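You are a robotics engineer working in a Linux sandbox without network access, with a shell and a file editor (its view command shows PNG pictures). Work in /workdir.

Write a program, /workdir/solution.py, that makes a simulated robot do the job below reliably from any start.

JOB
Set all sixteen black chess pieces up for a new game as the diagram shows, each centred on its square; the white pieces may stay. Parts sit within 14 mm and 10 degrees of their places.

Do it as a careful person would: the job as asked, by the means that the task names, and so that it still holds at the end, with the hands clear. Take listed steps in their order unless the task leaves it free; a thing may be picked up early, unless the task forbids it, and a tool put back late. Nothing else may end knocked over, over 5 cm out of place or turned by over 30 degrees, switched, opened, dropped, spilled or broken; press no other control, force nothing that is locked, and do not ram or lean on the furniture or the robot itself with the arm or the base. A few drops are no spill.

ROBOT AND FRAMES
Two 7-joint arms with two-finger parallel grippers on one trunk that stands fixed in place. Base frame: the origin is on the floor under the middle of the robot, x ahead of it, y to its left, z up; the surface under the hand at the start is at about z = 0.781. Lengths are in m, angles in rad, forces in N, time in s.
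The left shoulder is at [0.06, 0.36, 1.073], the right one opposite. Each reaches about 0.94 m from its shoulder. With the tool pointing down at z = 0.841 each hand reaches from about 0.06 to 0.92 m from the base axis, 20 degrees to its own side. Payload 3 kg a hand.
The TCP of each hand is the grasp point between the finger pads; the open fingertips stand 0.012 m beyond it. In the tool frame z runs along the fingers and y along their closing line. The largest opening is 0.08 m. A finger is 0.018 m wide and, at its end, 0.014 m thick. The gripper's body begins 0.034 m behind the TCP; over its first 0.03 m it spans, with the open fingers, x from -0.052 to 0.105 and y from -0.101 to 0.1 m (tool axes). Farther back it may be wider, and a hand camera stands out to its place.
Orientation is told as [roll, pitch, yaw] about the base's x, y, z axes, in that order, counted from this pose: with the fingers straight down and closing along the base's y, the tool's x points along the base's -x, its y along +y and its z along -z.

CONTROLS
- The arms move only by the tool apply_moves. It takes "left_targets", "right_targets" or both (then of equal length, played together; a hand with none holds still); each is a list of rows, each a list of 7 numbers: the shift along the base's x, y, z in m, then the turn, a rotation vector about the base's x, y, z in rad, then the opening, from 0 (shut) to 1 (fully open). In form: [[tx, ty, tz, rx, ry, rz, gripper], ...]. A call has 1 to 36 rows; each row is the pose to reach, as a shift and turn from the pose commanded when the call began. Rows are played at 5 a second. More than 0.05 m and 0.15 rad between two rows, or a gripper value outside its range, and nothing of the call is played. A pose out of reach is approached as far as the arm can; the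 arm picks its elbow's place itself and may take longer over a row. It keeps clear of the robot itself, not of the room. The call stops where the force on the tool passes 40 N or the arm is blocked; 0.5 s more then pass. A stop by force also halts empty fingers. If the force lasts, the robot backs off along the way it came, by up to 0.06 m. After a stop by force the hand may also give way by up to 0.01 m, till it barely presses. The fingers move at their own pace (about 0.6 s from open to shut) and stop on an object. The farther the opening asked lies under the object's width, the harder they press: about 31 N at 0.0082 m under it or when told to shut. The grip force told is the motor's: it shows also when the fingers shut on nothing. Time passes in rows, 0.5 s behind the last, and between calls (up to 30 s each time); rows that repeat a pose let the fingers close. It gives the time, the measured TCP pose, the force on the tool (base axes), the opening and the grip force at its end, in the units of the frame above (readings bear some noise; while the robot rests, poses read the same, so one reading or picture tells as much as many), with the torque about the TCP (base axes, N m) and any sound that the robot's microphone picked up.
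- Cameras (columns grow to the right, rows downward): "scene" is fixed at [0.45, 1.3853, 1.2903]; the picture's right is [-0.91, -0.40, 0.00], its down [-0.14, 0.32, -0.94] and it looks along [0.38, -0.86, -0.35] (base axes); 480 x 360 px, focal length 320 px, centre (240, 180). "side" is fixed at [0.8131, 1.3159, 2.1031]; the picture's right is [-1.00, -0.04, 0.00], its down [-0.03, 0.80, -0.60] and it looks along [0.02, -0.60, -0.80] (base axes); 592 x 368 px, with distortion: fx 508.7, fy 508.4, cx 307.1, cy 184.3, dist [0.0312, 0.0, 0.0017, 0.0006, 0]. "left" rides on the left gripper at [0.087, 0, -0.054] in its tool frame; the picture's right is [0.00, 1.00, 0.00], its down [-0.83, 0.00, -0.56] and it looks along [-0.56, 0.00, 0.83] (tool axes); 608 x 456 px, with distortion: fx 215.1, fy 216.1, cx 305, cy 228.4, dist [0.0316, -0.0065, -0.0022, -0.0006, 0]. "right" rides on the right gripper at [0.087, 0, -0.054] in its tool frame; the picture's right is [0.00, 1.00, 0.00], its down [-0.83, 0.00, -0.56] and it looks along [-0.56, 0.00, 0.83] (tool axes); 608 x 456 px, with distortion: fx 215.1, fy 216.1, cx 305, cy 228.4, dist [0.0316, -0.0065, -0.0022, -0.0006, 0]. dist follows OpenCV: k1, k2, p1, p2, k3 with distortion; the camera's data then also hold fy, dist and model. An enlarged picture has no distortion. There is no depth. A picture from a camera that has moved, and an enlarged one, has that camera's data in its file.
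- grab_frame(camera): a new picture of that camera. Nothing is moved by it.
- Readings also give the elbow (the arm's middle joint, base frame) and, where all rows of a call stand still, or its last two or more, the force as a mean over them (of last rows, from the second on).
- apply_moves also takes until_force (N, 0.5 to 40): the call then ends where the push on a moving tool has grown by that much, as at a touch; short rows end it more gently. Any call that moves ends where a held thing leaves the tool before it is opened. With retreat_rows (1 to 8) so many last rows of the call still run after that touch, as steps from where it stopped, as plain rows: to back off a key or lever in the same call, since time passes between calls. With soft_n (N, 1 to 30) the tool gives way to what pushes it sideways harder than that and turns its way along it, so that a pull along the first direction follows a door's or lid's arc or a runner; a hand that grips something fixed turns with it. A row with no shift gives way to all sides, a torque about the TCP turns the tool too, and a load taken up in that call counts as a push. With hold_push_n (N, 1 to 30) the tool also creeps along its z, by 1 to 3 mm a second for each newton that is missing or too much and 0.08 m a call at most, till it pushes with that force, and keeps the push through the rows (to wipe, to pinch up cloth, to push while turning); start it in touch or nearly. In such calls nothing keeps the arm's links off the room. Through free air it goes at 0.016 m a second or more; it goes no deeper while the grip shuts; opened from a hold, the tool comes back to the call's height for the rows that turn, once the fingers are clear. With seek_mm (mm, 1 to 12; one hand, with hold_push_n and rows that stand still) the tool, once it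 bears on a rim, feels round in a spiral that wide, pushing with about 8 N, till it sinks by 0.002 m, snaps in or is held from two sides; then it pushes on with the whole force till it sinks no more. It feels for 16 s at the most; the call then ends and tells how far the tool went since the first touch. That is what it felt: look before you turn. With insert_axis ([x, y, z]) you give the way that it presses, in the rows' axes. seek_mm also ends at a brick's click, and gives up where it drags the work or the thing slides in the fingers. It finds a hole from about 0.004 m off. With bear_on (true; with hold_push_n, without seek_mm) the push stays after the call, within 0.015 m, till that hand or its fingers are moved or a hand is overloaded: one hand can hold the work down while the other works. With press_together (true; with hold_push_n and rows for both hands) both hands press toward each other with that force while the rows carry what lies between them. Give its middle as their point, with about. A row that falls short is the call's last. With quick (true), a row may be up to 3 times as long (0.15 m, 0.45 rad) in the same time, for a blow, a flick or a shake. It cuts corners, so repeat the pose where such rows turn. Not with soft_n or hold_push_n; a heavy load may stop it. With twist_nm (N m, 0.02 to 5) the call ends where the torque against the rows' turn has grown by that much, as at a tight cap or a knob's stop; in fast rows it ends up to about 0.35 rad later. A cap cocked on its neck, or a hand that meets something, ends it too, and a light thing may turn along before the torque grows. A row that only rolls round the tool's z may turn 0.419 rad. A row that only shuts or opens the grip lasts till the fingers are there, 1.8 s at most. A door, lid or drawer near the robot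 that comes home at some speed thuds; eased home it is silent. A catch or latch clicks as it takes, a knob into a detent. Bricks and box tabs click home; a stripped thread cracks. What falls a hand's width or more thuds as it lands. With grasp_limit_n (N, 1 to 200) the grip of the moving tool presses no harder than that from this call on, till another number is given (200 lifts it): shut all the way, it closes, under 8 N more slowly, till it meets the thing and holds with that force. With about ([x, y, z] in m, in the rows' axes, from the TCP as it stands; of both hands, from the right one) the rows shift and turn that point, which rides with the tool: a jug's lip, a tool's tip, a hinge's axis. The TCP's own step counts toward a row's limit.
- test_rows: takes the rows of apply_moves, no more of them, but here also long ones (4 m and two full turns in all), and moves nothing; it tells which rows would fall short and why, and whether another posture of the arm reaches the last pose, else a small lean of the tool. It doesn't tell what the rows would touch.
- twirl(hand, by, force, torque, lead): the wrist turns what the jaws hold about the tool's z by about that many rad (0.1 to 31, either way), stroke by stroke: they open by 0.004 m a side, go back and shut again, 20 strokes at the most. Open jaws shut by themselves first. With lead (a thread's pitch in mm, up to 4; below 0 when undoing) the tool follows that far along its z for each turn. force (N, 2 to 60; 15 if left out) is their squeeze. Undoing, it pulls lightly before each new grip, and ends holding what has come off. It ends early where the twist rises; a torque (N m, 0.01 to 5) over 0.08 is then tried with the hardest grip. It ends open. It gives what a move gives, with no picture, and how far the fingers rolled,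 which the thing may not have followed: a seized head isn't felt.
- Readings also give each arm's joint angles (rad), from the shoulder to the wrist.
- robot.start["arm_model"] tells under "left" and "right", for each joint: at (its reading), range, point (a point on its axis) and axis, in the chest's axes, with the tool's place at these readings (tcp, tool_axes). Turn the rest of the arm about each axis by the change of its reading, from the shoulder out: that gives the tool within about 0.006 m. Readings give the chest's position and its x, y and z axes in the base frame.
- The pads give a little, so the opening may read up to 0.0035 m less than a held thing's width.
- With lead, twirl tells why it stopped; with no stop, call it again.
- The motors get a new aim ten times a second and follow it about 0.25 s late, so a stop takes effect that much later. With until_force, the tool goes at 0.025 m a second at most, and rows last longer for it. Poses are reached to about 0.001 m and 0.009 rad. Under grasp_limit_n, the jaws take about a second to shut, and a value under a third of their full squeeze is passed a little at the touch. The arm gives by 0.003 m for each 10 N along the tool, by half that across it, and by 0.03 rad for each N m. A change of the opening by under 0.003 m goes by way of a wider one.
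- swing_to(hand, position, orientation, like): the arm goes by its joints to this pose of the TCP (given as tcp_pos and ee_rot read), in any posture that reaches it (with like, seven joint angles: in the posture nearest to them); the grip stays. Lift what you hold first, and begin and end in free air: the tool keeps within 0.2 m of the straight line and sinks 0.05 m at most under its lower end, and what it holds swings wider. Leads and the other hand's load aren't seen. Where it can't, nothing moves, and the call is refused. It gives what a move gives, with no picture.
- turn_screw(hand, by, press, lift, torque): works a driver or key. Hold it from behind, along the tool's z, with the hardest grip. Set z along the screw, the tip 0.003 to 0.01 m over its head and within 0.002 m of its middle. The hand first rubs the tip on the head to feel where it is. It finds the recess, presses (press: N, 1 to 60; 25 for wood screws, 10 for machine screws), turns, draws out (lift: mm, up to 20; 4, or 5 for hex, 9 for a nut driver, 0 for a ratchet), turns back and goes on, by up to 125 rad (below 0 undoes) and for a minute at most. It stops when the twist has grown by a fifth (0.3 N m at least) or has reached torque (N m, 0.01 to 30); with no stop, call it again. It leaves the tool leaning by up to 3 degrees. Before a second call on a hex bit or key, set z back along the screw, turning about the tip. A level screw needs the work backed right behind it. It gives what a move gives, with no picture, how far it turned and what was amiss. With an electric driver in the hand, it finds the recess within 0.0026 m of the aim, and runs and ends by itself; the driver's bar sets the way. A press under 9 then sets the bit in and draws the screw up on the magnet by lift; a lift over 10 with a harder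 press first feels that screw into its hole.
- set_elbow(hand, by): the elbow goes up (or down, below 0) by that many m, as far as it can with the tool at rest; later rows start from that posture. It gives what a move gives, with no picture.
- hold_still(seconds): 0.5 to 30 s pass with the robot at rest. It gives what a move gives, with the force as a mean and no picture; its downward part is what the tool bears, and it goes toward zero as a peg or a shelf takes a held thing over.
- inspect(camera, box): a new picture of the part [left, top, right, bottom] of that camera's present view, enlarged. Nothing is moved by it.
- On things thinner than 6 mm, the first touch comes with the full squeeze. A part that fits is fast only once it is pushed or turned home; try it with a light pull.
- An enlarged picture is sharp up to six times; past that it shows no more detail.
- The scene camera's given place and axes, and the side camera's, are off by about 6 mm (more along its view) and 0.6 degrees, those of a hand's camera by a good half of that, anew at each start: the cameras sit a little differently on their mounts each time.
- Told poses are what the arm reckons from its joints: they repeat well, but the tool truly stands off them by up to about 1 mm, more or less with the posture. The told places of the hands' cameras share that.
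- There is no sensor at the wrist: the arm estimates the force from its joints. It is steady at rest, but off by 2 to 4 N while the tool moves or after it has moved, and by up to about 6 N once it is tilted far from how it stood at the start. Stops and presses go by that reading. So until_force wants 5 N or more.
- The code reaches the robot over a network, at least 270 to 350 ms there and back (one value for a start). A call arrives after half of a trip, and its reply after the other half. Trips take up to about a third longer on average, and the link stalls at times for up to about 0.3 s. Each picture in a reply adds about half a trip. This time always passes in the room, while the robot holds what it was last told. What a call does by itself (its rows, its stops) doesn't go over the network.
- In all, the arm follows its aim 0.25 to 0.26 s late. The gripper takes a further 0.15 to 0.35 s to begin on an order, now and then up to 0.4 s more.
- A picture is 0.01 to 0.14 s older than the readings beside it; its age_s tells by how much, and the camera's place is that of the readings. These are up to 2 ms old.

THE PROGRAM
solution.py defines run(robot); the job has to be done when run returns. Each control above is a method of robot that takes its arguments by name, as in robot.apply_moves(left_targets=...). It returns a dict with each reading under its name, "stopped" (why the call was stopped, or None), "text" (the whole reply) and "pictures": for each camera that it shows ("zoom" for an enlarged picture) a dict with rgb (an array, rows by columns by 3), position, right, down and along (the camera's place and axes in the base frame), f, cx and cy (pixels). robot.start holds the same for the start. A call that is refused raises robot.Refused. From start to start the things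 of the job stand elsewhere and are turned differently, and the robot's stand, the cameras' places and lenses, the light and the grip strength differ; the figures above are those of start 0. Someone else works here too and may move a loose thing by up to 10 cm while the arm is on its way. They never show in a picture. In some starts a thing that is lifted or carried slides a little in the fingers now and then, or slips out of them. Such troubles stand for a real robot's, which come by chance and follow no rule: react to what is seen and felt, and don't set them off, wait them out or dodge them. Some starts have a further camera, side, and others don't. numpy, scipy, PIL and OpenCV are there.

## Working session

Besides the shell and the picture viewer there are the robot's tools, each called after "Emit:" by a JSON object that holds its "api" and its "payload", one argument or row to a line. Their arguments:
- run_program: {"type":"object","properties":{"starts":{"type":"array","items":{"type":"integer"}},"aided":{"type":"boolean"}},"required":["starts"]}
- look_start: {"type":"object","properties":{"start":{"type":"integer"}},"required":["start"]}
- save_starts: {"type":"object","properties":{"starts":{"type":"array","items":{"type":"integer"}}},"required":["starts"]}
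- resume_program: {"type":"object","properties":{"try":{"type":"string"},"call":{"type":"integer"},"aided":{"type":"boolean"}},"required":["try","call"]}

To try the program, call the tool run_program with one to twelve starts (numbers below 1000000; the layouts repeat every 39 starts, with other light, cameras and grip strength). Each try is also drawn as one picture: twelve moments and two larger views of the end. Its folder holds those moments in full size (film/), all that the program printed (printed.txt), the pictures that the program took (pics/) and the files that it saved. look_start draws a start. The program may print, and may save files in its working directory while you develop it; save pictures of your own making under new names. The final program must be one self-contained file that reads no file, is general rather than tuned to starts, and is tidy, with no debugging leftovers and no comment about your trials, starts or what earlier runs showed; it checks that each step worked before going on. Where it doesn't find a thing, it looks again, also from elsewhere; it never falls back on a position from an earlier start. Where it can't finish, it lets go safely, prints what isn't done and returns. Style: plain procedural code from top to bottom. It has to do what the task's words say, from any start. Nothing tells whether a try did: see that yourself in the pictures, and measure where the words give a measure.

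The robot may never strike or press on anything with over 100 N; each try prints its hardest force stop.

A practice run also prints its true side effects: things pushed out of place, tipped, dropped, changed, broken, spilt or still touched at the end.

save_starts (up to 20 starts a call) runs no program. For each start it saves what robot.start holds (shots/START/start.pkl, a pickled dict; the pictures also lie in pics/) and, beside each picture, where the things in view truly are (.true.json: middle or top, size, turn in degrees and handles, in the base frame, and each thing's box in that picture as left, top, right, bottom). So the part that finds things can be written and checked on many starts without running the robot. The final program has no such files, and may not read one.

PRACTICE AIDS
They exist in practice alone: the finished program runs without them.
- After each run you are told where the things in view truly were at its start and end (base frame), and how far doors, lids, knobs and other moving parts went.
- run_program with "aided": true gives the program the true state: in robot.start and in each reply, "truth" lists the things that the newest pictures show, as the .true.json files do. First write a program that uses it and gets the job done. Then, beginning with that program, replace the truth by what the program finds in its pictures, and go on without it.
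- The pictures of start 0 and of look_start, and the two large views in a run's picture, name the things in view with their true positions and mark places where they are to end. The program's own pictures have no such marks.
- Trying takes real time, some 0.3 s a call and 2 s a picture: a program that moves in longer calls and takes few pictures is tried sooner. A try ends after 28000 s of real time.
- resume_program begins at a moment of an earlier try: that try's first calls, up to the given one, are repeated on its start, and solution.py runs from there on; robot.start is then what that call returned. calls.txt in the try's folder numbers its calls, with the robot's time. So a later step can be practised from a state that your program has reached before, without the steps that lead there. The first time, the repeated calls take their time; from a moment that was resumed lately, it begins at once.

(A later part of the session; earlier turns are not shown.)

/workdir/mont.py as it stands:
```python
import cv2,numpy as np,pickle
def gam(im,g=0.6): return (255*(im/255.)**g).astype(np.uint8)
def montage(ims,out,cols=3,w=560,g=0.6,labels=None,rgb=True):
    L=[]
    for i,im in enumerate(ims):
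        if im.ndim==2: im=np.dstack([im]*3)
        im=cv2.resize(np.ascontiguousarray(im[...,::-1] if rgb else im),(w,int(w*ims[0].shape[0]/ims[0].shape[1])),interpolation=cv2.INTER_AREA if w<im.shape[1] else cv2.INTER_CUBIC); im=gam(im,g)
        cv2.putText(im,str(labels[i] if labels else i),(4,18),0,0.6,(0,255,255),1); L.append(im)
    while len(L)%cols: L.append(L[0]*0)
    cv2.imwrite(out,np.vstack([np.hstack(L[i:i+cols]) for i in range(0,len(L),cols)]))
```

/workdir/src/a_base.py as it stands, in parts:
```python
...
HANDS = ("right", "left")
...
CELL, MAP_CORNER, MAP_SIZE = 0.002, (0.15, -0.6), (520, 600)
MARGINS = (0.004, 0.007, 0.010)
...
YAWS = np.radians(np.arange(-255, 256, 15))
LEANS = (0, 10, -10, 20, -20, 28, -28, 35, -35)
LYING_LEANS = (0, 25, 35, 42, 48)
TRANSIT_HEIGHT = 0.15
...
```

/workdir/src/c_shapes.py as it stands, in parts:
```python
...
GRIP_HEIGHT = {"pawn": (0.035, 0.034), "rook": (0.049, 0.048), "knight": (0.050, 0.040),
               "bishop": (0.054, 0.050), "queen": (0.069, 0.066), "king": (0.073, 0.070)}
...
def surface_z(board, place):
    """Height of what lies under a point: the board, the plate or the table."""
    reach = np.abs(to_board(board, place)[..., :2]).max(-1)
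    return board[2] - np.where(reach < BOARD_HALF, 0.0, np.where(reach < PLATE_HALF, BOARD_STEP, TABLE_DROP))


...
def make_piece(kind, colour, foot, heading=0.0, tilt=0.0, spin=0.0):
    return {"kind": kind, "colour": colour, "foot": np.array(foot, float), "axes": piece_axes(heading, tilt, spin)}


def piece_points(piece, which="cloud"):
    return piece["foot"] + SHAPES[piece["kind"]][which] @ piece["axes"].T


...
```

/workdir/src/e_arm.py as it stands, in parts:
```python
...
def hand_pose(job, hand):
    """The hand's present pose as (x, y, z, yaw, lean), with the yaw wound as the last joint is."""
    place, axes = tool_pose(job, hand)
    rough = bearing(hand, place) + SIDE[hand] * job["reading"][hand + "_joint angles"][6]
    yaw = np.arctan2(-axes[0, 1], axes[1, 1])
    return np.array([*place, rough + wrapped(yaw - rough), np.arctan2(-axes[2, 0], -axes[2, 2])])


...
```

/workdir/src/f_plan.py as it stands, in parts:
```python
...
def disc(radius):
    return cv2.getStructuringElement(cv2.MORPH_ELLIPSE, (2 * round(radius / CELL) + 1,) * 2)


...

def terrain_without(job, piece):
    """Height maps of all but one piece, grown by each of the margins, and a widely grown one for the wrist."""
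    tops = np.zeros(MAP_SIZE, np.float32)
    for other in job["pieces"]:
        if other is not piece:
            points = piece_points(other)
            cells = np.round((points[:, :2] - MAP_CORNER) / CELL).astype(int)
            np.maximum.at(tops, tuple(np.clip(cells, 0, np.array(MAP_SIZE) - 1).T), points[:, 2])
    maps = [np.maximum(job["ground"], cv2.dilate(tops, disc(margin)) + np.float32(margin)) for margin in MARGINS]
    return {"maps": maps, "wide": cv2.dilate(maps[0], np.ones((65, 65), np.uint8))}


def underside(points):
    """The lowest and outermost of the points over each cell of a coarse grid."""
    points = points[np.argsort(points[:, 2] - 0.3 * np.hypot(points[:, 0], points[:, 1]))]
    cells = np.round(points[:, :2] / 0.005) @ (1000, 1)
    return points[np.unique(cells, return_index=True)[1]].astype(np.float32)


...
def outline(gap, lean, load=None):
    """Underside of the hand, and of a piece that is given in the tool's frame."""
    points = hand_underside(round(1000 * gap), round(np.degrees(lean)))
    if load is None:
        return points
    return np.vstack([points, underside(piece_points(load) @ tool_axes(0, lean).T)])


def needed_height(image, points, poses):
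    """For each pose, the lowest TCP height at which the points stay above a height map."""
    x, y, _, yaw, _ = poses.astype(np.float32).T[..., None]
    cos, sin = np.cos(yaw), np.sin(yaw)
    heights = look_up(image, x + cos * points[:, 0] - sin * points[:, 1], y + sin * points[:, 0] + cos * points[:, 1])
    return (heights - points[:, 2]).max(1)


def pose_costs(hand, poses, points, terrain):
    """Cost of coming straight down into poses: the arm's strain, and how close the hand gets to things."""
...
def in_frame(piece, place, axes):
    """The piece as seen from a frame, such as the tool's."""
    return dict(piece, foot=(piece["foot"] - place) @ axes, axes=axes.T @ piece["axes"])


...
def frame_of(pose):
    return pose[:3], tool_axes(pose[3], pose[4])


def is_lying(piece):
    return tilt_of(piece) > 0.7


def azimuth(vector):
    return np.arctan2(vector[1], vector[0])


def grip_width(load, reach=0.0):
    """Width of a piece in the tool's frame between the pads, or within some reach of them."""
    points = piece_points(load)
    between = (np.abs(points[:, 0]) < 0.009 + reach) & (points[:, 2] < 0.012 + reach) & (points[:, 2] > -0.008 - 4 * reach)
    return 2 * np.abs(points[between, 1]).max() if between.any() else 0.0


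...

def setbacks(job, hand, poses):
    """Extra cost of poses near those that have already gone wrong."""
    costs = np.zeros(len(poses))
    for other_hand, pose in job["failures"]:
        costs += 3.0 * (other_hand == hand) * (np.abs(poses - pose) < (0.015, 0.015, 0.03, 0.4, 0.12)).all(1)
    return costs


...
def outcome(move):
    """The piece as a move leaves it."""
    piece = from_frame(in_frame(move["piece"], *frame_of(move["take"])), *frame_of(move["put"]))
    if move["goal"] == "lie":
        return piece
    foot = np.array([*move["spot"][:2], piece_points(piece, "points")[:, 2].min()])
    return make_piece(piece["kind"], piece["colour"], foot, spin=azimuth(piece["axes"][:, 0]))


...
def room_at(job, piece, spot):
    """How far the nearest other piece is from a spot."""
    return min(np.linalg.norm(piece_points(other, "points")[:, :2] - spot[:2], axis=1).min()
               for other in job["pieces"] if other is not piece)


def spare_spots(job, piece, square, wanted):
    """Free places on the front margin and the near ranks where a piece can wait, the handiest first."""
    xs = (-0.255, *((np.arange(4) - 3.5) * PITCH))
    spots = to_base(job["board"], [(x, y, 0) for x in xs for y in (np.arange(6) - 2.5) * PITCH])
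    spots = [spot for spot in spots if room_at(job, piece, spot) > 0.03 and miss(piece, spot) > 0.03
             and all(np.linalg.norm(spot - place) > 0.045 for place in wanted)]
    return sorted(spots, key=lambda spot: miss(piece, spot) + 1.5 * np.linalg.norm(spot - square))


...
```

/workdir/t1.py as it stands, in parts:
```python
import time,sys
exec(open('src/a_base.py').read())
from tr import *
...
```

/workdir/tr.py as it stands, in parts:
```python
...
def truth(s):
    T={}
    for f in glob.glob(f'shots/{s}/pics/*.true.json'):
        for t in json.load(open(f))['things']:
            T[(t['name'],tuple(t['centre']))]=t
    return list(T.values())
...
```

```bash
cd /workdir && cat src/g_act.py devtail.py dv.py p1.py p2.py
```

```text
def travel(job, hand, poses, gap, step=0.04):
    """Go straight from pose to pose, pausing at each corner; tells whether the hand got there unstopped."""
    path, last = [], hand_pose(job, hand)
    for pose in poses:
        change = pose - last
        count = int(max(1, np.ceil(np.linalg.norm(change[:3]) / step), np.ceil(np.linalg.norm(change[3:]) / 0.12)))
        path += [last + change * share for share in np.arange(1, count + 1) / count] + [pose]
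        last = pose
    del path[-1]
    while path:
        start = hand_pose(job, hand)
        place, axes = tool_pose(job, hand)
        part = list(itertools.takewhile(lambda pose: np.abs(pose - start)[3:].sum() < 1.7, path[:36])) or path[:1]
        path = path[len(part):]
        rows = [[*(pose[:3] - place), *Rotation.from_matrix(frame_of(pose)[1] @ axes.T).as_rotvec(), gap / MAX_GAP]
                for pose in part]
        job["reading"] = job["robot"].apply_moves(**{hand + "_targets": np.array(rows).tolist()})
        if job["reading"]["stopped"] or not arrived(job, hand, part[-1], 0.015):
            return False
    return True


def arrived(job, hand, pose, tolerance):
    error = hand_pose(job, hand) - pose
    return np.linalg.norm(error[:3]) < tolerance and np.linalg.norm(error[3:]) < 6 * tolerance


def set_gap(job, hand, gap):
    job["reading"] = job["robot"].apply_moves(**{hand + "_targets": [[0, 0, 0, 0, 0, 0, gap / MAX_GAP]]})


def at_height(pose, z):
    return np.array([pose[0], pose[1], z, pose[3], pose[4]])


def transit(job, hand, goal, gap):
    """Go to a pose above the pieces, changing the lean where on the way the arm finds that easiest."""
    start = hand_pose(job, hand)
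    safe = job["board"][2] + TRANSIT_HEIGHT
    first, last = at_height(start, max(start[2], safe)), at_height(goal, max(goal[2], safe))
    middles = [np.append(first[:4] + share * (last[:4] - first[:4]), lean)
               for share in (0.5, 0.0, 1.0) for lean in ((first[4] + last[4]) / 2, first[4], last[4], 0.0)]
    terrain = {"wide": job["ground"]}
    worst = [np.minimum(strain(hand, np.vstack([np.linspace(first, middle, 12), np.linspace(middle, last, 12)]),
                               terrain), 40).max() for middle in middles]
    best = int(np.argmin(np.array(worst) + 0.5 * (np.arange(len(worst)) > 0)))
    poses = [first] * bool(first[2] > start[2] + 0.002) + [middles[best]] * (best > 0) + [last]
    return travel(job, hand, poses + [goal] * bool(last[2] > goal[2]), gap)


def mirrored(pose, hand):
    return np.array(pose) * (1, SIDE[hand], 1, SIDE[hand], 1)


def make_room_for(job, hand):
    """Park the hand or hands that aren't to work."""
    for other in HANDS:
        if other != hand and not arrived(job, other, mirrored(PARKED, other), 0.02):
            transit(job, other, mirrored(PARKED, other), 0.04)
    job["working"] = hand


def take_view(job, hand):
    return make_view(job, hand, job["robot"].inspect(camera=hand, box=WIDE_BOX)["pictures"]["zoom"])


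def look(job, hand):
    view = take_view(job, hand)
    add_evidence(view, job["board"])
    return view


def survey(job):
    """Look at the whole board from both sides and find all pieces afresh; tells whether the board was seen well."""
    views = []
    for hand in sorted(HANDS, key=lambda hand: hand != job["working"]):
        make_room_for(job, hand)
        for pose in SURVEY:
            pose = mirrored(pose, hand)
            transit(job, hand, np.array([*to_base(job["board"], pose[:3]), pose[3] + job["board"][3], pose[4]]), MAX_GAP)
            views.append(take_view(job, hand))
    matches, error = calibrate(job, views)
    if matches < 150 or error > 0.8:
        return False
    board = job["board"]
    for view in views:
        add_evidence(view, board)
    black = name_black_pieces(views, board, find_pieces(views, board, "black", [], PLATE_HALF))
    job["pieces"] = black + [piece for piece, _ in find_pieces(views, board, "white", black, 0.165)]
    job["ground"] = bare_ground(board)
    return True


def others(job, piece):
    return [other for other in job["pieces"] if other is not piece]


def confirm(job, view, piece):
    """Bring a piece's pose up to date from a close view; tells whether all in that view is as it should be."""
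    maps = unexplained([view], others(job, piece), piece["colour"])
    seen, _ = refine([view], maps, piece, (0, 1, 5) if is_lying(piece) else (0, 1))
    if purity([view], maps, seen) < 0.55 or miss(seen, piece["foot"]) > 0.012:
        return False
    piece.update(seen)
    return stray_area(view, job["pieces"]) < 150


def hover_pose(job, pose, gap):
    """The pose straight above, with all of the hand higher than the tallest piece."""
    return at_height(pose, job["board"][2] + SHAPES["king"]["height"] + 0.012 - outline(gap, pose[4])[:, 2].min())


def follow(job, take, before, piece):
    """A grip planned for a piece's earlier pose, moved along to its present one."""
    axis = 2 if is_lying(piece) else 0
    yaw = take[3] + wrapped(azimuth(piece["axes"][:, axis]) - azimuth(before["axes"][:, axis]))
    return np.array([*grip_place(job, piece, take[4]), yaw, take[4]])


def let_go(job, hand, gap):
    """Open the fingers where they are and rise clear of the pieces."""
    set_gap(job, hand, gap)
    return travel(job, hand, [hover_pose(job, hand_pose(job, hand), gap)], gap, 0.025)


def pick_up(job, move, take):
    """Come down over the piece and grip it; gives the piece in the tool's frame, or None."""
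    hand = move["hand"]
    if not travel(job, hand, [at_height(take, hand_pose(job, hand)[2]), take], move["opening"], 0.02):
        return None
    if not arrived(job, hand, take, 0.004):
        return None
    load = in_frame(move["piece"], *tool_pose(job, hand))
    load["foot"][1] -= (load["foot"] + GRIP_HEIGHT[load["kind"]][0] * load["axes"][:, 2])[1]
    set_gap(job, hand, 0.0)
    return load if abs(finger_gap(job, hand) + 0.001 - grip_width(load)) < 0.006 else None


def seen_in_hand(job, hand, piece, load):
    """How the held piece really sits in the fingers, and whether all else in view is as it should be."""
    view = look(job, hand)
    place, axes = tool_pose(job, hand)
    maps = unexplained([view], others(job, piece), piece["colour"])
    seen, _ = refine([view], maps, from_frame(load, place, axes), (0, 1, 2, 3, 4), frame=axes)
    return in_frame(seen, place, axes), stray_area(view, others(job, piece) + [seen]) < 150


def carry_out(job, move):
    """Do one move, checking each step; tells whether the known places of the pieces still hold."""
    hand, piece, opening = move["hand"], move["piece"], move["opening"]
    make_room_for(job, hand)
    if not transit(job, hand, hover_pose(job, move["take"], opening), opening):
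        job["failures"].append((hand, move["take"]))
        return False
    before = dict(piece)
    if not confirm(job, look(job, hand), piece):
        return False
    take = follow(job, move["take"], before, piece)
    if np.linalg.norm(take[:3] - move["take"][:3]) > 0.004:
        return True
    load = pick_up(job, move, take)
    if load is None:
        job["failures"].append((hand, move["take"]))
        let_go(job, hand, opening)
        return False
    route, _ = carry_route(hand, take, move["put"], opening, load, terrain_without(job, piece))
    if not travel(job, hand, route, 0.0, 0.025):
        let_go(job, hand, opening)
        return False
    seen, clear = seen_in_hand(job, hand, piece, load)
    put = resting_poses(job["board"], load, move["spot"], move["put"][3], move["put"][4])
    travel(job, hand, [at_height(put, route[-1, 2]), put], 0.0, 0.012)
    piece.update(outcome(dict(move, take=take, put=put)))
    return let_go(job, hand, opening) and confirm(job, look(job, hand), piece)


def run(robot):
    job = {"robot": robot, "reading": robot.start, "mount": {hand: np.zeros(6) for hand in HANDS},
           "pieces": [], "failures": [], "working": "right"}
    contrast, job["board"] = find_plate([make_view(job, hand, robot.start["pictures"][hand]) for hand in HANDS])
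    job["ground"] = bare_ground(job["board"])
    for _ in range(5):
        if not survey(job):
            continue
        if not unplaced(job, 0.007):
            break
        for _ in range(30):
            move = next_move(job, 0.007)
            if move is None or not carry_out(job, move):
                break
    make_room_for(job, None)


# ---- development logging (never in the final file) ----
import pickle as _pk, time as _tm
np.set_printoptions(suppress=True, linewidth=220, precision=3)
_LOG = {"views": [], "surveys": []}
def _wrap(name):
    def deco(f):
        g = globals()[name]
        globals()[name] = lambda *a, **k: f(g, *a, **k)
    return deco
def _b(job, p): return (to_board(job["board"], p[:3]) * 1000).round(1).tolist()
def _pc(job, p): return f"{p['colour'][0]}{p['kind']} {_b(job, p['foot'])} tilt {np.degrees(tilt_of(p)):.0f}" + (f" az {np.degrees(azimuth(p['axes'][:, 2 if tilt_of(p) > .1 else 0])):.0f}" if p['kind'] == 'knight' or tilt_of(p) > .1 else "")
def _t(job): return f"[{job['reading']['t']:.0f}s #{_LOG.get('n', 0)}]"
@_wrap("take_view")
def _(g, job, hand, *a):
    v = g(job, hand, *a)
    _LOG["views"].append(dict(view={k: (cv2.imencode('.png', x)[1] if k == 'rgb' else np.packbits(x) if k == 'free' else x) for k, x in v.items()}, board=job["board"].copy(), mount={h: m.copy() for h, m in job["mount"].items()}, pieces=[dict(p) for p in job["pieces"]], gap=finger_gap(job, hand), t=job['reading']['t'], truth=job['reading'].get('truth')))
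    return v
@_wrap("survey")
def _(g, job, *a):
    n = len(_LOG["views"]); t = _tm.process_time(); r = g(job, *a)
    _LOG["surveys"].append((n, len(_LOG["views"])))
    print(_t(job), "SURVEY", r, f"views {n}..", "board", job["board"], f"cpu {_tm.process_time() - t:.0f}", "black", sum(p['colour'] == 'black' for p in job['pieces']), "todo", len(unplaced(job, 0.007)))
    print("    " + " | ".join(_pc(job, p) for p in job["pieces"]))
    _pk.dump(_LOG, open("log.pkl", "wb"))
    return r
@_wrap("carry_out")
def _(g, job, m):
    d = np.degrees
    print(_t(job), f"MOVE {_pc(job, m['piece'])} {m['goal']} {m['hand']} -> {_b(job, m['spot'])[:2]} yaw {d(m['take'][3]):.0f}>{d(m['put'][3]):.0f} lean {d(m['take'][4]):.0f}>{d(m['put'][4]):.0f} cost {m['cost']:.1f}")
    r = g(job, m)
    if not r: print(_t(job), "  FAILED")
    return r
@_wrap("confirm")
def _(g, job, view, piece):
    b = dict(piece); r = g(job, view, piece); maps = unexplained([view], others(job, piece), piece["colour"])
    print(f"    confirm v{len(_LOG['views']) - 1} {r} shift {((piece['foot'] - b['foot']) * 1000).round(1)[:2]} purity {purity([view], maps, piece):.2f} stray {stray_area(view, job['pieces']):.0f}", _pc(job, piece))
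    return r
@_wrap("pick_up")
def _(g, job, m, take):
    r = g(job, m, take); h = m["hand"]; e = hand_pose(job, h) - take
    print(f"    pick {r is not None} err {(e[:3] * 1000).round(1)} {np.degrees(e[3:]).round(1)} gap {finger_gap(job, h) * 1000:.1f} exp {grip_width(in_frame(m['piece'], *frame_of(take))) * 1000:.1f} F {job['reading'][h + '_force']} q {np.round(job['reading'][h + '_joint angles'], 2)}")
    return r
@_wrap("seen_in_hand")
def _(g, job, hand, piece, load):
    r = g(job, hand, piece, load); s = r[0]
    _LOG["views"][-1].update(load=dict(load), index=[p is piece for p in job["pieces"]].index(True))
    print(f"    in hand v{len(_LOG['views']) - 1} clear {r[1]} gap {finger_gap(job, hand) * 1000:.1f} dfoot {((s['foot'] - load['foot']) * 1000).round(1)} dlean {np.degrees(upright_lean(s) - upright_lean(load)):.1f} side {np.degrees(np.arcsin(s['axes'][1, 2])):.1f} lift {1000 * (piece_points(from_frame(load, *tool_pose(job, hand)))[:, 2].min() - job['board'][2]):.0f}")
    return r
@_wrap("travel")
def _(g, job, hand, poses, gap, *a, **k):
    r = g(job, hand, poses, gap, *a, **k); R = job["reading"]
    if not r or np.linalg.norm(R[hand + '_force']) > 9:
        print(_t(job), "    travel", r, hand, "stopped", R["stopped"], "at", hand_pose(job, hand), "goal", poses[-1], "gap", finger_gap(job, hand), "F", R[hand + "_force"], "q", np.round(R[hand + "_joint angles"], 2), "|", [l for l in R["text"].splitlines() if "sound" in l or "short" in l])
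    return r
class _Count:
    def __init__(self, robot): self._r = robot
    def __getattr__(self, n):
        x = getattr(self._r, n)
        if n in ("start", "Refused"): return x
        def f(*a, **k):
            _LOG["n"] = _LOG.get("n", 0) + 1
            r = x(*a, **k)
            s = [l for l in r.get("text", "").splitlines() if "sound" in l.lower()]
            if s: print("    SOUND", _LOG["n"], s)
            return r
        return f
@_wrap("run")
def _(g, robot):
    try: g(_Count(robot))
    finally:
        _pk.dump(_LOG, open("log.pkl", "wb")); print("END calls", _LOG.get("n"), "views", len(_LOG["views"]))
_run = run
def run(robot): _run(robot)
import glob,pickle,time,sys,json
from tr import truth
from mont import montage,gam
def src(*names): return '\n'.join(open(f).read() for f in sorted(glob.glob('src/*.py')) if not names or f[4] in names)
STARTS=[4,8,13,22,23,25,28,35]
def survey(g,s,raw=False):
    d=pickle.load(open(glob.glob(f'runs/006_start{s}/survey.pkl')[0],'rb'))
    np=g['np']; job={'mount':{h:np.zeros(6) for h in g['HANDS']},'board':d['board']}; V=[]
    for sh in d['shots']:
        job['reading']=sh['reading']
        if sh['box'] or raw: V.append(g['make_view'](job,sh['hand'],sh['picture']))
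    return job,V
def overlay(g,v,P,scale=1.5):
    np,cv2=g['np'],g['cv2']
    im=cv2.resize(gam(v['rgb']),None,fx=scale,fy=scale)
    for p in P:
        m=g['cover'](v,[p]); cs,_=cv2.findContours(cv2.resize(m,None,fx=scale,fy=scale,interpolation=0),cv2.RETR_LIST,cv2.CHAIN_APPROX_NONE)
        cv2.drawContours(im,cs,-1,(255,0,0) if p['colour']=='black' else (0,120,255),1)
        u=g['project'](v,p['foot'])[0]*scale
        if abs(u).max()<3000: cv2.putText(im,'N' if p['kind']=='knight' else p['kind'][0].upper(),(int(u[0]),int(u[1])),0,0.45,(0,255,0),1)
    return im
def compare(g,P,T):
    np=g['np']; out=[]; worst=0
    for t in T:
        d=[np.linalg.norm(g['piece_middle'](p)-t['centre']) for p in P]; p=P[int(np.argmin(d))]; e=min(d)*1000; tl=np.degrees(g['tilt_of'](p))
        yaw=np.degrees(np.arctan2(p['axes'][1,0],p['axes'][0,0])); dy=(yaw-t['yaw']+180)%360-180
        if p['kind']!=t['name'][6:] or e>2.5 or abs(tl-t['tilt'])>3 or t['tilt']>5 or (p['kind']=='knight' and abs(dy)>5): out.append(f"{t['name'][6:]}->{p['kind']} e{e:.1f} tilt{t['tilt']}/{tl:.0f}"+(f" dyaw{dy:.0f}" if p['kind']=='knight' else ''))
        else: worst=max(worst,e)
    return f'n{len(P)} worst {worst:.1f} '+' | '.join(out)
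def runlog(g,name):
    np,cv2=g['np'],g['cv2']
    L=pickle.load(open(glob.glob(f'runs/{name}*/log.pkl')[0],'rb'))
    for e in L['views']:
        v=e['view']; v['rgb']=cv2.imdecode(v['rgb'],1); h,w=v['rgb'].shape[:2]; v['free']=np.unpackbits(v['free'])[:h*w].reshape(h,w)>0
        v['camera']=g['camera_of'](v,(e['mount'] if e['mount']['left'].any() else L['views'][-1]['mount'])[v['hand']])
    return L
def crop(g,v,p,size,out=300):
    np,cv2=g['np'],g['cv2']; u,d=g['project'](v,np.array(p)); r=size/2*v['fx']/d; k=out/(2*r)
    return cv2.warpAffine(v['rgb'],np.array([[k,0,out/2-k*u[0]],[0,k,out/2-k*u[1]]]),(out,out),flags=cv2.INTER_CUBIC)
from dv import *
exec(src('a','b','c','d','e','f'))
np.set_printoptions(suppress=True,linewidth=200,precision=3)
WH=[('knight',82,82),('knight',72,-140),('pawn',-27,-82),('pawn',-76,-22),('pawn',135,-134),('pawn',135,134),('pawn',135,-80),('pawn',135,28)]
def setup(s):
    T=truth(s); ys=[t['centre'][1] for t in T]
    from tr import load
    d=load(s); job={'reading':d,'mount':{h:np.zeros(6) for h in HANDS},'failures':[],'working':'right'}
    b=find_plate([make_view(job,h,d['pictures'][h]) for h in HANDS])[1]
    b=np.array([round(b[0]*20)/20,round(b[1]*20)/20,0.791,0]); job['board']=b; job['ground']=bare_ground(b); P=[]
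    for t in T:
        k=t['name'][6:]; c=np.array(t['centre'])
        if t['tilt']>30:
            out=np.sign(c[1]-b[1])*np.pi/2 if abs(c[1]-b[1])>0.22 else np.pi
            hd=np.radians(t['yaw'])+(np.pi/2 if k in('king','rook') else np.pi/2)
            if np.cos(hd-out)<0: hd+=np.pi
            if np.cos(hd-out)<0.5: hd=out
            P.append(lying_piece(b,k,'black',c,SHAPES[k]['height']/2,hd,np.pi/2))
        else: P.append(make_piece(k,'black',[c[0],c[1],surface_z(b,c)],spin=np.radians(t['yaw'])))
    for k,x,y in WH: P.append(make_piece(k,'white',to_base(b,[x/1000,y/1000,0])))
    job['pieces']=P; return job
def show(job,m):
    p=m['piece']; b=job['board']; f=lambda v:(to_board(b,v[:3])[:2]*1000).round().astype(int).tolist()
    return f"{p['kind']:6s} {m['goal']:6s} {m['hand'][0]} {f(m['take'])}->{f(m['put'])} yaw {np.degrees(m['take'][3]):.0f}->{np.degrees(m['put'][3]):.0f} lean {np.degrees(m['take'][4]):.0f}->{np.degrees(m['put'][4]):.0f} open {m['opening']*1000:.0f} cost {m['cost']:.1f}"+(f" lift {1000*(m['route'][0,2]-m['take'][2]):.0f}" if 'route' in m else '')
if __name__=='__main__':
  verbose=len(sys.argv)<4
  for s in map(int,sys.argv[1:]):
    job=setup(s); t=time.time(); M=[]
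    for k in range(30):
        m=next_move(job,0.006)
        if not m: break
        if verbose: print('  ',show(job,m))
        M.append(m); job['pieces']=[outcome(m) if p is m['piece'] else p for p in job['pieces']]
    print(s,'moves',len(M),'left',[(p['kind'],is_lying(p)) for p,_ in unplaced(job,0.006)],'lifts',[int(1000*(m['route'][0,2]-m['take'][2])) for m in M if 'route' in m],'maxcost',round(max(m['cost'] for m in M),1),'t',round(time.time()-t))
from p1 import *
for s in map(int,sys.argv[1:]):
    job=setup(s)
    if glob.glob(f'v/det{s}.pkl'): job['board'],job['pieces']=pickle.load(open(f'v/det{s}.pkl','rb')); job['ground']=bare_ground(job['board'])
    for p in job['pieces']:
        if is_lying(p):
            T=terrain_without(job,p); W=ways_to_take(job,p,T)
            print(s,p['kind'],to_board(job['board'],p['foot'])*1000,'az',round(np.degrees(azimuth(p['axes'][:,2]))),'tilt',round(np.degrees(tilt_of(p))),'x',p['axes'][:,0])
            print('    ',[(w['hand'][0],*np.degrees(w['poses'][0,3:]).round().astype(int).tolist(),round(float(w['costs'].min()),1),round(w['opening']*1000)) for w in W])
            todo=unplaced(job,0.007); sq=[q for x,q in todo if x is p][0]
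            m=raise_move(job,p,sq,[q for _,q in todo]); print('    ',m and show(job,m))
```

View /workdir/start0/pics/000_right.png

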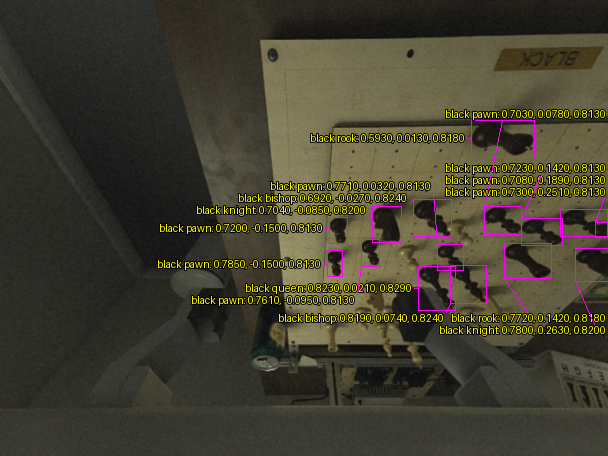

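```bash
cd /workdir && cat tr.py mont.py t5.py && ls runs | tail -20 && ls runs/007_start0 && cat runs/007_start0/printed.txt | head -40 && python - <<'E'
from tr import *
for s in range(39):
    T=truth(s)
    print(s,[(t['name'][6:],[round(x,3) for x in t['centre']],t['yaw'],t['tilt']) for t in T if t['tilt']>3])
E
```

```text
import json,glob,pickle,numpy as np
def truth(s):
    T={}
    for f in glob.glob(f'shots/{s}/pics/*.true.json'):
        for t in json.load(open(f))['things']:
            T[(t['name'],tuple(t['centre']))]=t
    return list(T.values())
def load(s): return pickle.load(open(f'shots/{s}/start.pkl','rb'))
if __name__=='__main__':
  for s in range(20):
    T=truth(s); d=load(s)
    print(s,len(T),list(d['pictures']),d['left_tcp_pos'],d['right_tcp_pos'],d['chest position'])
    print('   ',' | '.join(f"{t['name'][6:8]} {t['centre'][0]:.3f},{t['centre'][1]:.3f}"+(f" z{t['foot_top_z'][0]}" if t['foot_top_z'][0]!=T[0]['foot_top_z'][0] or t is T[0] else '')+(f" tilt{t['tilt']}" if t['tilt'] else '')+(f" y{t['yaw']:.0f}" if 'kni' in t['name'] else '') for t in T))
import cv2,numpy as np,pickle
def gam(im,g=0.6): return (255*(im/255.)**g).astype(np.uint8)
def montage(ims,out,cols=3,w=560,g=0.6,labels=None,rgb=True):
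    L=[]
    for i,im in enumerate(ims):
        if im.ndim==2: im=np.dstack([im]*3)
        im=cv2.resize(np.ascontiguousarray(im[...,::-1] if rgb else im),(w,int(w*ims[0].shape[0]/ims[0].shape[1])),interpolation=cv2.INTER_AREA if w<im.shape[1] else cv2.INTER_CUBIC); im=gam(im,g)
        cv2.putText(im,str(labels[i] if labels else i),(4,18),0,0.6,(0,255,255),1); L.append(im)
    while len(L)%cols: L.append(L[0]*0)
    cv2.imwrite(out,np.vstack([np.hstack(L[i:i+cols]) for i in range(0,len(L),cols)]))
from dv import *
exec(src('a','b','c','d','e','f'))
np.set_printoptions(suppress=True,linewidth=200,precision=3)
for s in map(int,sys.argv[1:]):
    job,V=survey(globals(),s); calibrate(job,V); b=job['board']; t=time.time()
    for v in V: add_evidence(v,b)
    F=find_pieces(V,b,'black',[],PLATE_HALF); P=name_black_pieces(V,b,F); t2=time.time()
    W=[p for p,_ in find_pieces(V,b,'white',P,0.165)]
    off=np.r_[b[:2]-np.round(b[:2]*20)/20,0]
    print(s,len(F),compare(globals(),[dict(p,foot=p['foot']-off) for p in P],truth(s)),'t',round(t2-t,1))
    pickle.dump((b,P+W),open(f'v/det{s}.pkl','wb'))
    print('    white',[(p['kind'][:2],*(to_board(b,p['foot'])[:2]*1000).round().astype(int).tolist(),int(np.degrees(tilt_of(p)))) for p in W],round(time.time()-t2))
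002_start1
004_start3
005_start9
006_start13
006_start22
006_start23
006_start25
006_start28
006_start35
006_start4
006_start8
007_start0
calls.txt
film
film.png
log.pkl
pics
printed.txt
solution.py
[28s #18] SURVEY True views 0.. board [0.8   0.05  0.791 0.   ] cpu 10 black 16 todo 16
    bqueen [22.3, -28.5, 0.0] tilt 0 | bbishop [18.2, 24.2, 0.0] tilt 0 | brook [-29.0, 93.5, 0.0] tilt 0 | bknight [-98.3, -134.0, 0.0] tilt 0 az -14 | bking [-205.2, 158.0, 0.0] tilt 0 | bbishop [-108.5, -76.5, 0.0] tilt 0 | brook [-208.0, -35.8, 0.0] tilt 0 | bknight [-18.0, 215.5, 0.0] tilt 0 az -146 | bpawn [-39.7, -144.0, 0.0] tilt 0 | bpawn [-77.0, 93.0, 0.0] tilt 0 | bpawn [-97.8, 28.2, 0.0] tilt 0 | bpawn [-93.0, 139.0, 0.0] tilt 0 | bpawn [-17.0, -199.2, 0.0] tilt 0 | bpawn [-69.5, 201.8, 0.0] tilt 0 | bpawn [-81.8, -198.0, 0.0] tilt 0 | bpawn [-29.0, -17.3, 0.0] tilt 0 | wknight [61.0, -124.0, 0.0] tilt 0 az -97 | wknight [82.0, 82.5, 0.0] tilt 0 az -16 | wpawn [137.5, -133.5, 0.0] tilt 0 | wpawn [135.0, 82.5, 0.0] tilt 0 | wpawn [-75.5, -22.5, 0.0] tilt 0 | wpawn [-27.0, -82.0, 0.0] tilt 0 | wpawn [133.5, -79.5, 0.0] tilt 0 | wpawn [134.0, 134.0, 0.0] tilt 0 | wpawn [136.5, 28.5, 0.0] tilt 0
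[28s #18] MOVE bbishop [-108.5, -76.5, 0.0] tilt 0 square left -> [-189.0, -81.0] yaw -60>-60 lean 0>0 cost 0.3
    confirm v8 True shift [-1.   1.4] purity 0.96 stray 17 bbishop [-109.5, -75.1, 0.0] tilt 0
    pick True err [0.1 0.3 0.3] [ 0.1 -0. ] gap 13.3 exp 14.4 F [-0.3, 2.1, 1.6] q [ 0.3   0.9   0.35  1.34 -0.34  0.96 -0.33]
    in hand v9 clear True gap 13.3 dfoot [-1.8 -0.1  0.6] dlean -2.9 side -0.4 lift 9
    confirm v10 True shift [-0.4  1.5] purity 0.90 stray 22 bbishop [-189.4, -79.5, 1.1] tilt 0
[53s #28] MOVE brook [-208.0, -35.8, 0.0] tilt 0 square left -> [-189.0, -189.0] yaw -60>-60 lean 0>0 cost 1.1
    confirm v11 True shift [-1.8  1.5] purity 0.86 stray 21 brook [-209.8, -34.3, 0.0] tilt 0
    pick True err [ 0.8 -0.  -1.1] [-0.1 -0.2] gap 17.7 exp 20.0 F [0.1, 0.9, 2.5] q [ 0.23  0.61  0.36  1.88 -0.32  0.71 -0.27]
    in hand v12 clear True gap 17.3 dfoot [ 5.  -0.9  0.2] dlean -13.7 side 2.6 lift 11
    confirm v13 True shift [-0.3 -1.8] purity 0.81 stray 39 brook [-189.3, -190.8, -0.6] tilt 0
[70s #38] MOVE bking [-205.2, 158.0, 0.0] tilt 0 square left -> [-189.0, -27.0] yaw -60>-60 lean -10>-10 cost 0.9
    confirm v14 True shift [-0.8  2.3] purity 0.93 stray 21 bking [-206.0, 160.3, 0.0] tilt 0
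    pick True err [ 0.3  0.7 -0.5] [0.1 0.1] gap 16.7 exp 17.6 F [0.2, 0.9, 1.4] q [ 0.01  0.4   0.29  2.1  -0.32  0.81 -0.52]
    in hand v15 clear True gap 16.7 dfoot [ 5.3 -1.2 -1.6] dlean 4.4 side 2.2 lift 10
    confirm v16 True shift [-1.5  0.7] purity 0.94 stray 0 bking [-190.5, -26.3, 0.0] tilt 0
[87s #48] MOVE bknight [-98.3, -134.0, 0.0] tilt 0 az -14 square left -> [-189.0, -135.0] yaw -194>-90 lean -10>-10 cost 1.6
    confirm v17 True shift [0.9 0.7] purity 0.76 stray 65 bknight [-97.4, -133.3, 0.0] tilt 0 az -20
    pick True err [0.1 0.1 0.6] [-0.1 -0.4] gap 14.3 exp 13.5 F [0.5, 1.7, 0.4] q [ 0.18  1.05  0.63  1.25 -0.76  0.88 -2.53]
    in hand v18 clear True gap 14.3 dfoot [ 2.4 -2.5 10.4] dlean -10.4 side 5.2 lift 10
    confirm v19 True shift [-0.8  5.6] purity 0.84 stray 0 bknight [-189.8, -129.4, 0.8] tilt 0 az 90
[110s #60] MOVE bpawn [-97.8, 28.2, 0.0] tilt 0 square left -> [-135.0, 27.0] yaw -120>-120 lean 0>0 cost 2.3
    confirm v20 True shift [1.2 1.5] purity 0.88 stray 4 bpawn [-96.6, 29.7, 0.0] tilt 0
    pick True err [-0.2 -0.5  0.6] [-0.1  0.1] gap 13.6 exp 14.8 F [-0.8, 1.0, 1.9] q [ 0.06  0.83  0.43  1.55 -0.42  0.84 -1.45]
    in hand v21 clear True gap 13.6 dfoot [-3.8 -1.5  2.8] dlean -8.7 side 4.6 lift 9
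    confirm v22 True shift [-0.3  0.8] purity 0.88 stray 0 bpawn [-135.3, 27.8, 1.2] tilt 0
[125s #70] MOVE bpawn [-69.5, 201.8, 0.0] tilt 0 square left -> [-135.0, 189.0] yaw -135>-135 lean 10>10 cost 2.5
    confirm v23 True shift [0.4 0. ] purity 0.88 stray 34 bpawn [-69.1, 201.8, 0.0] tilt 0
    pick True err [-0.5  0.4 -0.1] [ 0.2 -0.2] gap 13.3 exp 14.8 F [0.2, 0.8, 0.5] q [-0.29  0.84  0.52  1.57 -0.31  0.94 -2.07]
    in hand v24 clear True gap 13.3 dfoot [-4.9 -1.5  1.1] dlean -6.0 side 5.6 lift 10
    confirm v25 True shift [-1.5  0.3] purity 0.86 stray 30 bpawn [-136.5, 189.3, 0.8] tilt 0
[141s #80] MOVE bknight [-18.0, 215.5, 0.0] tilt 0 az -146 square left -> [-189.0, 135.0] yaw 34>-90 lean -10>-10 cost 2.5
    confirm v26 True shift [-1.5 -1.8] purity 0.75 stray 19 bknight [-19.5, 213.7, 0.0] tilt 0 az -155
    pick True err [ 0.2 -0.5 -2. ] [ 0.  -0.3] gap 14.6 exp 13.5 F [0.3, 0.3, 1.4] q [0.06 0.94 0.08 1.2  0.03 1.16 0.54]
    in hand v27 clear True gap 13.6 dfoot [-2.6 -1.2 14. ] dlean -3.2 side 3.6 lift 12
[163s #90]     travel True left stopped None at [ 0.612  0.186  0.845 -1.568 -0.178] goal [ 0.611  0.186  0.84  -1.57  -0.175] gap 0.0136 F [-2.2, 3.4, 11.1] q [-0.02  0.49  0.37  2.04 -0.5   0.76 -0.87] | []
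    confirm v28 True shift [0. 3.] purity 0.85 stray 33 bknight [-189.0, 138.0, -1.3] tilt 0 az 90
[166s #93] MOVE bpawn [-93.0, 139.0, 0.0] tilt 0 square left -> [-135.0, 135.0] yaw -45>-45 lean -10>-10 cost 2.5
    confirm v29 True shift [-0.8  1.2] purity 0.94 stray 36 bpawn [-93.8, 140.2, 0.0] tilt 0
0 []
1 [('pawn', [0.692, 0.262, 0.791], 169.0, 99)]
2 [('rook', [0.533, -0.037, 0.793], -86.0, 95)]
3 [('rook', [0.543, 0.0, 0.794], -92.0, 94), ('pawn', [0.703, -0.264, 0.791], 8.0, 99)]
4 [('king', [0.52, 0.208, 0.793], -98.0, 97), ('pawn', [0.735, 0.357, 0.791], -179.0, 99)]
5 [('pawn', [0.705, 0.361, 0.791], 174.0, 99), ('pawn', [0.807, -0.157, 0.791], -24.0, 99)]
6 [('rook', [0.544, 0.043, 0.793], -109.0, 95), ('pawn', [0.792, -0.162, 0.791], -26.0, 99)]
7 [('pawn', [0.808, -0.254, 0.791], -153.0, 99), ('pawn', [0.748, -0.265, 0.791], -18.0, 99)]
8 []
9 []
10 []
11 []
12 []
13 [('knight', [0.786, 0.284, 0.797], 33.0, 92)]
14 [('rook', [0.542, -0.001, 0.794], -92.0, 94)]
15 []
16 []
17 [('king', [0.519, 0.168, 0.793], 88.0, 97), ('pawn', [0.76, -0.216, 0.791], 34.0, 99)]
18 [('rook', [0.539, -0.073, 0.794], 68.0, 94)]
19 []
20 [('king', [0.52, 0.062, 0.793], 97.0, 97), ('pawn', [0.762, -0.362, 0.791], -147.0, 99)]
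21 [('rook', [0.537, -0.035, 0.794], 94.0, 95)]
22 [('king', [0.521, 0.197, 0.793], 95.0, 97), ('pawn', [0.713, 0.312, 0.791], -165.0, 99), ('pawn', [0.722, -0.214, 0.791], 7.0, 99)]
23 [('knight', [0.791, 0.175, 0.792], -168.0, 99), ('pawn', [0.7, -0.364, 0.791], 168.0, 99)]
24 [('pawn', [0.697, -0.161, 0.791], 37.0, 99)]
25 [('king', [0.505, 0.105, 0.786], -129.0, 108), ('rook', [0.536, -0.022, 0.793], -114.0, 95), ('pawn', [0.753, -0.26, 0.791], 166.0, 99)]
26 [('king', [0.519, 0.125, 0.793], -83.0, 97), ('pawn', [0.804, -0.18, 0.815], -128.0, 12)]
27 []
28 [('pawn', [0.8, -0.181, 0.815], 167.0, 12), ('pawn', [0.686, -0.262, 0.791], 38.0, 99)]
29 [('pawn', [0.793, -0.189, 0.814], 51.0, 9)]
30 [('rook', [0.531, -0.051, 0.793], -63.0, 96), ('pawn', [0.702, 0.267, 0.791], 38.0, 99)]
31 []
32 [('rook', [0.535, -0.007, 0.793], -65.0, 95)]
33 [('pawn', [0.799, -0.259, 0.791], 39.0, 99)]
34 [('pawn', [0.794, -0.186, 0.815], 27.0, 10)]
35 [('pawn', [0.8, -0.193, 0.815], 63.0, 14)]
36 [('rook', [0.529, -0.026, 0.793], 90.0, 96)]
37 [('king', [0.524, 0.259, 0.793], -92.0, 97), ('rook', [0.532, 0.103, 0.793], 96.0, 95)]
38 []
```

```bash
cd /workdir && cp -r src src_v1 && python - <<'E'
import re
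s=open('src/f_plan.py').read()
a=s.index('def terrain_without'); b=s.index('def underside')
s=s[:a]+'''def terrain_of(job, pieces):
    """Height maps of the ground with some pieces, grown by each of the margins, and a widely grown one for the wrist."""
    tops = np.zeros(MAP_SIZE, np.float32)
    for piece in pieces:
        points = piece_points(piece)
        cells = np.round((points[:, :2] - MAP_CORNER) / CELL).astype(int)
        np.maximum.at(tops, tuple(np.clip(cells, 0, np.array(MAP_SIZE) - 1).T), points[:, 2])
    maps = [np.maximum(job["ground"], cv2.dilate(tops, disc(margin)) + np.float32(margin)) for margin in MARGINS]
    return {"maps": maps, "wide": cv2.dilate(maps[0], np.ones((65, 65), np.uint8))}


def others(job, piece):
    return [other for other in job["pieces"] if other is not piece]


'''+s[b:]
a=s.index('def grip_width'); b=s.index('def setbacks')
s=s[:a]+'''def grip_span(load, reach=0.0):
    """From where to where along the closing line a piece in the tool's frame lies between the pads, or near them."""
    x, y, z = piece_points(load).T
    between = y[(np.abs(x) < 0.009 + reach) & (z < 0.012 + reach) & (z > -0.008 - 4 * reach)]
    return np.array([between.min(), between.max()] if len(between) else [0.0, 0.0])


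def opening_for(piece, pose):
    slack = 0.020 if is_lying(piece) else 0.014
    return 2 * np.abs(grip_span(in_frame(piece, *frame_of(pose)), 0.003)).max() + slack


def standing_grips(piece):
    """Groups of poses that take a standing piece by its head; those of a group hold it alike."""
    place = piece["foot"] + GRIP_HEIGHT[piece["kind"]][0] * piece["axes"][:, 2]
    groups = [YAWS]
    if piece["kind"] == "knight":
        groups = azimuth(piece["axes"][:, 0]) + np.pi * np.array([[-2, 0, 2], [-1, 1, 3]])
    return [np.array([(*place, yaw, lean) for yaw in yaws]) for yaws in groups for lean in np.radians(LEANS)]


def lying_grips(job, piece):
    """Groups of poses that take a lying piece by its head or its base, with the hand just clear of the ground."""
    groups = []
    heading = azimuth(piece["axes"][:, 2])
    choices = [(GRIP_HEIGHT[piece["kind"]][1], lean) for lean in LYING_LEANS] + [(0.004, lean) for lean in LEANS[:5]]
    for (along, lean), flip in itertools.product(choices, (0, 1)):
        place = piece["foot"] + along * piece["axes"][:, 2]
        poses = np.array([(*place, heading + (2 * k + flip) * np.pi, np.radians(lean) * (2 * flip - 1))
                          for k in (-1, 0, 1)])
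        poses[:, :3] += grip_span(in_frame(piece, *frame_of(poses[0]))).mean() * frame_of(poses[0])[1][:, 1]
        points = outline(opening_for(piece, poses[0]), poses[0, 4])
        poses[:, 2] = max(place[2], needed_height(job["ground"], points, poses[:1])[0] + 0.0015)
        sideways, _, depth = (place - poses[0, :3]) @ frame_of(poses[0])[1]
        if abs(sideways) < 0.0075 and depth < 0.009:
            groups.append(poses)
    return groups


def ways_to_take(job, piece, terrain):
    """The groups of grips that either hand can reach, with their costs and the opening, the cheapest first."""
    ways = []
    for poses in lying_grips(job, piece) if is_lying(piece) else standing_grips(piece):
        opening = opening_for(piece, poses[0])
        for hand in HANDS:
            costs = pose_costs(hand, poses, outline(opening, poses[0, 4]), terrain) + setbacks(job, hand, poses)
            costs += 0.15 * np.abs(poses[:, 3] - hand_pose(job, hand)[3]) + 0.5 * (hand != job["working"])
            if np.isfinite(costs.min()):
                ways.append({"hand": hand, "poses": poses, "costs": costs, "opening": opening})
    return sorted(ways, key=lambda way: way["costs"].min())


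'''+s[b:]
s=re.sub(r'terrain_without\(job, piece\)','terrain_of(job, others(job, piece))',s)
s=s.replace('''    return min(np.linalg.norm(piece_points(other, "points")[:, :2] - spot[:2], axis=1).min()
               for other in job["pieces"] if other is not piece)''','''    return min((np.linalg.norm(piece_points(other, "points")[:, :2] - spot[:2], axis=1).min()
                for other in others(job, piece)), default=np.inf)''')
s=s.replace('''    foot = np.array([*move["spot"][:2], piece_points(piece, "points")[:, 2].min()])
    return make_piece(piece["kind"], piece["colour"], foot, spin=azimuth(piece["axes"][:, 0]))''','''    return make_piece(piece["kind"], piece["colour"], move["spot"], spin=azimuth(piece["axes"][:, 0]))''')
s=s.replace('''    spots = [spot for spot in spots if room_at(job''','''    spots[:, 2] = surface_z(job["board"], spots)
    spots = [spot for spot in spots if room_at(job''')
open('src/f_plan.py','w').write(s)
s=open('src/a_base.py').read()
s=s.replace('LYING_LEANS = (0, 25, 35, 42, 48)','LYING_LEANS = (0, 12, -12, 25, -25, 35, 42, 48)')
open('src/a_base.py','w').write(s)
s=open('p2.py').read().replace('terrain_without(job,p)','terrain_of(job,others(job,p))').replace("*np.degrees(w['poses'][0,3:]).round()","*np.degrees(w['poses'][np.argmin(w['costs']),3:]).round()").replace("for w in W])","for w in W if abs(w['poses'][0,4])>0.3 or w is W[0]])")
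open('p2.py','w').write(s)
E
python p2.py 1 2 3 4 5 6 7 13 17 18 20 22 23 24 25 28 30 32 33 36 37
```

```text
1 pawn [-112.167  240.565    2.827] az 79 tilt 97 x [-0.982  0.191 -0.   ]
     [('l', -101, 0, 1.1, 35), ('l', 79, -20, 1.1, 45), ('l', -101, -25, 1.3, 35)]
     pawn   lie    l [-106, 274]->[-267, 81] yaw -101->0 lean 0->0 open 35 cost 12.8
2 rook [-240.762  -35.165    6.136] az -176 tilt 97 x [ 0.07  -0.998 -0.   ]
     [('r', 4, -10, 0.1, 48), ('r', 4, -20, 0.3, 48), ('r', 4, -25, 0.5, 40), ('l', 4, -20, 0.8, 48), ('r', 184, 20, 1.0, 48), ('l', 4, -25, 1.0, 40), ('r', 184, 25, 1.2, 40), ('l', -176, 20, 1.3, 48), ('l', -176, 25, 1.5, 40), ('l', -176, -35, 5.4, 40), ('l', -176, -42, 5.4, 40)]
     rook   stand  l [-288, -38]->[-255, -85] yaw -176->-90 lean -42->42 open 40 cost 10.2
3 rook [-230.714   -0.918    6.136] az 178 tilt 97 x [-0.035 -0.999 -0.   ]
     [('r', -2, -10, 0.1, 48), ('r', -2, -20, 0.3, 48), ('r', -2, -25, 0.5, 40), ('l', -2, -20, 0.8, 48), ('l', -2, -25, 1.0, 40), ('r', 178, 25, 1.1, 40), ('l', -182, 25, 1.6, 40), ('r', 178, 20, 4.4, 48), ('l', -182, 20, 4.9, 48), ('r', 178, -35, 6.2, 40)]
     rook   stand  r [-278, 1]->[-191, -185] yaw 178->120 lean -35->49 open 40 cost 12.9
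3 pawn [-100.039 -242.376    2.827] az -82 tilt 97 x [ 0.99   0.139 -0.   ]
     [('r', 98, -12, 0.5, 35), ('r', -82, -20, 0.7, 45)]
     pawn   lie    r [-95, -276]->[-147, -189] yaw 98->0 lean 0->0 open 35 cost 8.5
4 king [-238.343  110.349    7.352] az -179 tilt 97 x [ 0.122  0.003 -0.993]
     [('r', 1, 0, 0.0, 38), ('l', 1, -20, 0.8, 53), ('r', 1, 20, 0.9, 53), ('l', 1, -25, 1.0, 38), ('r', 181, -20, 1.3, 53), ('r', 1, -25, 1.6, 38), ('l', -179, 20, 1.8, 53), ('l', -179, 25, 2.0, 38), ('r', 181, 25, 2.0, 38), ('r', 181, -25, 2.1, 38), ('r', 1, 25, 2.3, 38), ('r', 181, -35, 2.7, 38), ('r', 181, -42, 3.2, 38), ('r', 181, -48, 3.7, 39)]
     king   stand  r [-308, 109]->[-270, -23] yaw 181->165 lean -42->42 open 38 cost 5.7
4 pawn [-67.354 235.905   3.502] az 87 tilt 100 x [-0.008 -0.173 -0.985]
     [('l', -93, 0, 0.9, 35), ('l', 87, -20, 1.2, 45), ('l', -93, -25, 2.3, 35)]
     pawn   lie    l [-66, 269]->[-267, 27] yaw -93->-0 lean -12->-12 open 35 cost 12.4
5 pawn [-97.282 239.284   2.827] az 84 tilt 97 x [-0.995  0.105 -0.   ]
     [('l', 84, -12, 1.0, 35), ('l', 84, -20, 1.1, 45), ('l', -96, -25, 1.7, 35)]
     pawn   lie    l [-94, 273]->[-267, 135] yaw -96->0 lean -12->-12 open 35 cost 8.8
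5 pawn [  15.882 -237.052    2.827] az -114 tilt 97 x [ 0.914 -0.407 -0.   ]
     []
     None
6 rook [-231.131  -65.563    6.136] az 161 tilt 97 x [-0.326 -0.946 -0.   ]
     [('r', -19, -12, 0.2, 40), ('r', -19, -20, 0.4, 48), ('r', -19, -25, 0.6, 40), ('l', -19, -20, 0.9, 48), ('l', -19, -25, 1.1, 40), ('r', 161, -20, 2.2, 48), ('r', 161, -25, 2.3, 40), ('r', 161, -35, 2.5, 40), ('r', -19, 20, 2.7, 48), ('r', 161, -42, 2.8, 40), ('r', 161, -48, 3.3, 40), ('r', 161, 20, 4.3, 48), ('r', 161, 25, 4.5, 40), ('l', -199, 20, 5.4, 48), ('l', -199, 25, 5.6, 40)]
     rook   stand  r [-276, -50]->[-191, -185] yaw 161->120 lean -42->42 open 40 cost 5.4
6 pawn [   1.572 -242.374    2.827] az -116 tilt 97 x [ 0.899 -0.438 -0.   ]
     []
     None
7 pawn [  -1.913 -234.544    2.827] az -63 tilt 97 x [ 0.891  0.454 -0.   ]
     [('r', -63, 0, 0.3, 35), ('r', 117, -25, 1.8, 35), ('r', -63, 25, 1.9, 35)]
     pawn   lie    r [13, -265]->[-267, -135] yaw 117->0 lean -12->-12 open 35 cost 10.3
7 pawn [ -45.252 -244.233    2.827] az -108 tilt 97 x [ 0.951 -0.309 -0.   ]
     [('r', 72, 0, 0.2, 35), ('r', 72, -25, 0.7, 35)]
     pawn   lie    r [-56, -276]->[-267, 135] yaw 72->0 lean 0->0 open 35 cost 7.4
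13 knight [-14.715 255.787   4.785] az 88 tilt 92 x [-0.011  0.036  0.999]
     [('l', -92, 0, 0.7, 49), ('l', -92, -20, 1.1, 49), ('l', -92, -25, 1.3, 40)]
     knight lie    l [-15, 260]->[-230, 81] yaw -92->-0 lean -10->-10 open 49 cost 9.1
13 rook [177.216  82.11   14.595] az 177 tilt 95 x [ 0.087 -0.004 -0.996]
     []Traceback (most recent call last):
  File "/workdir/p2.py", line 10, in <module>
    todo=unplaced(job,0.007); sq=[q for x,q in todo if x is p][0]
                                 ~~~~~~~~~~~~~~~~~~~~~~~~~~~~~^^^
IndexError: list index out of range
```

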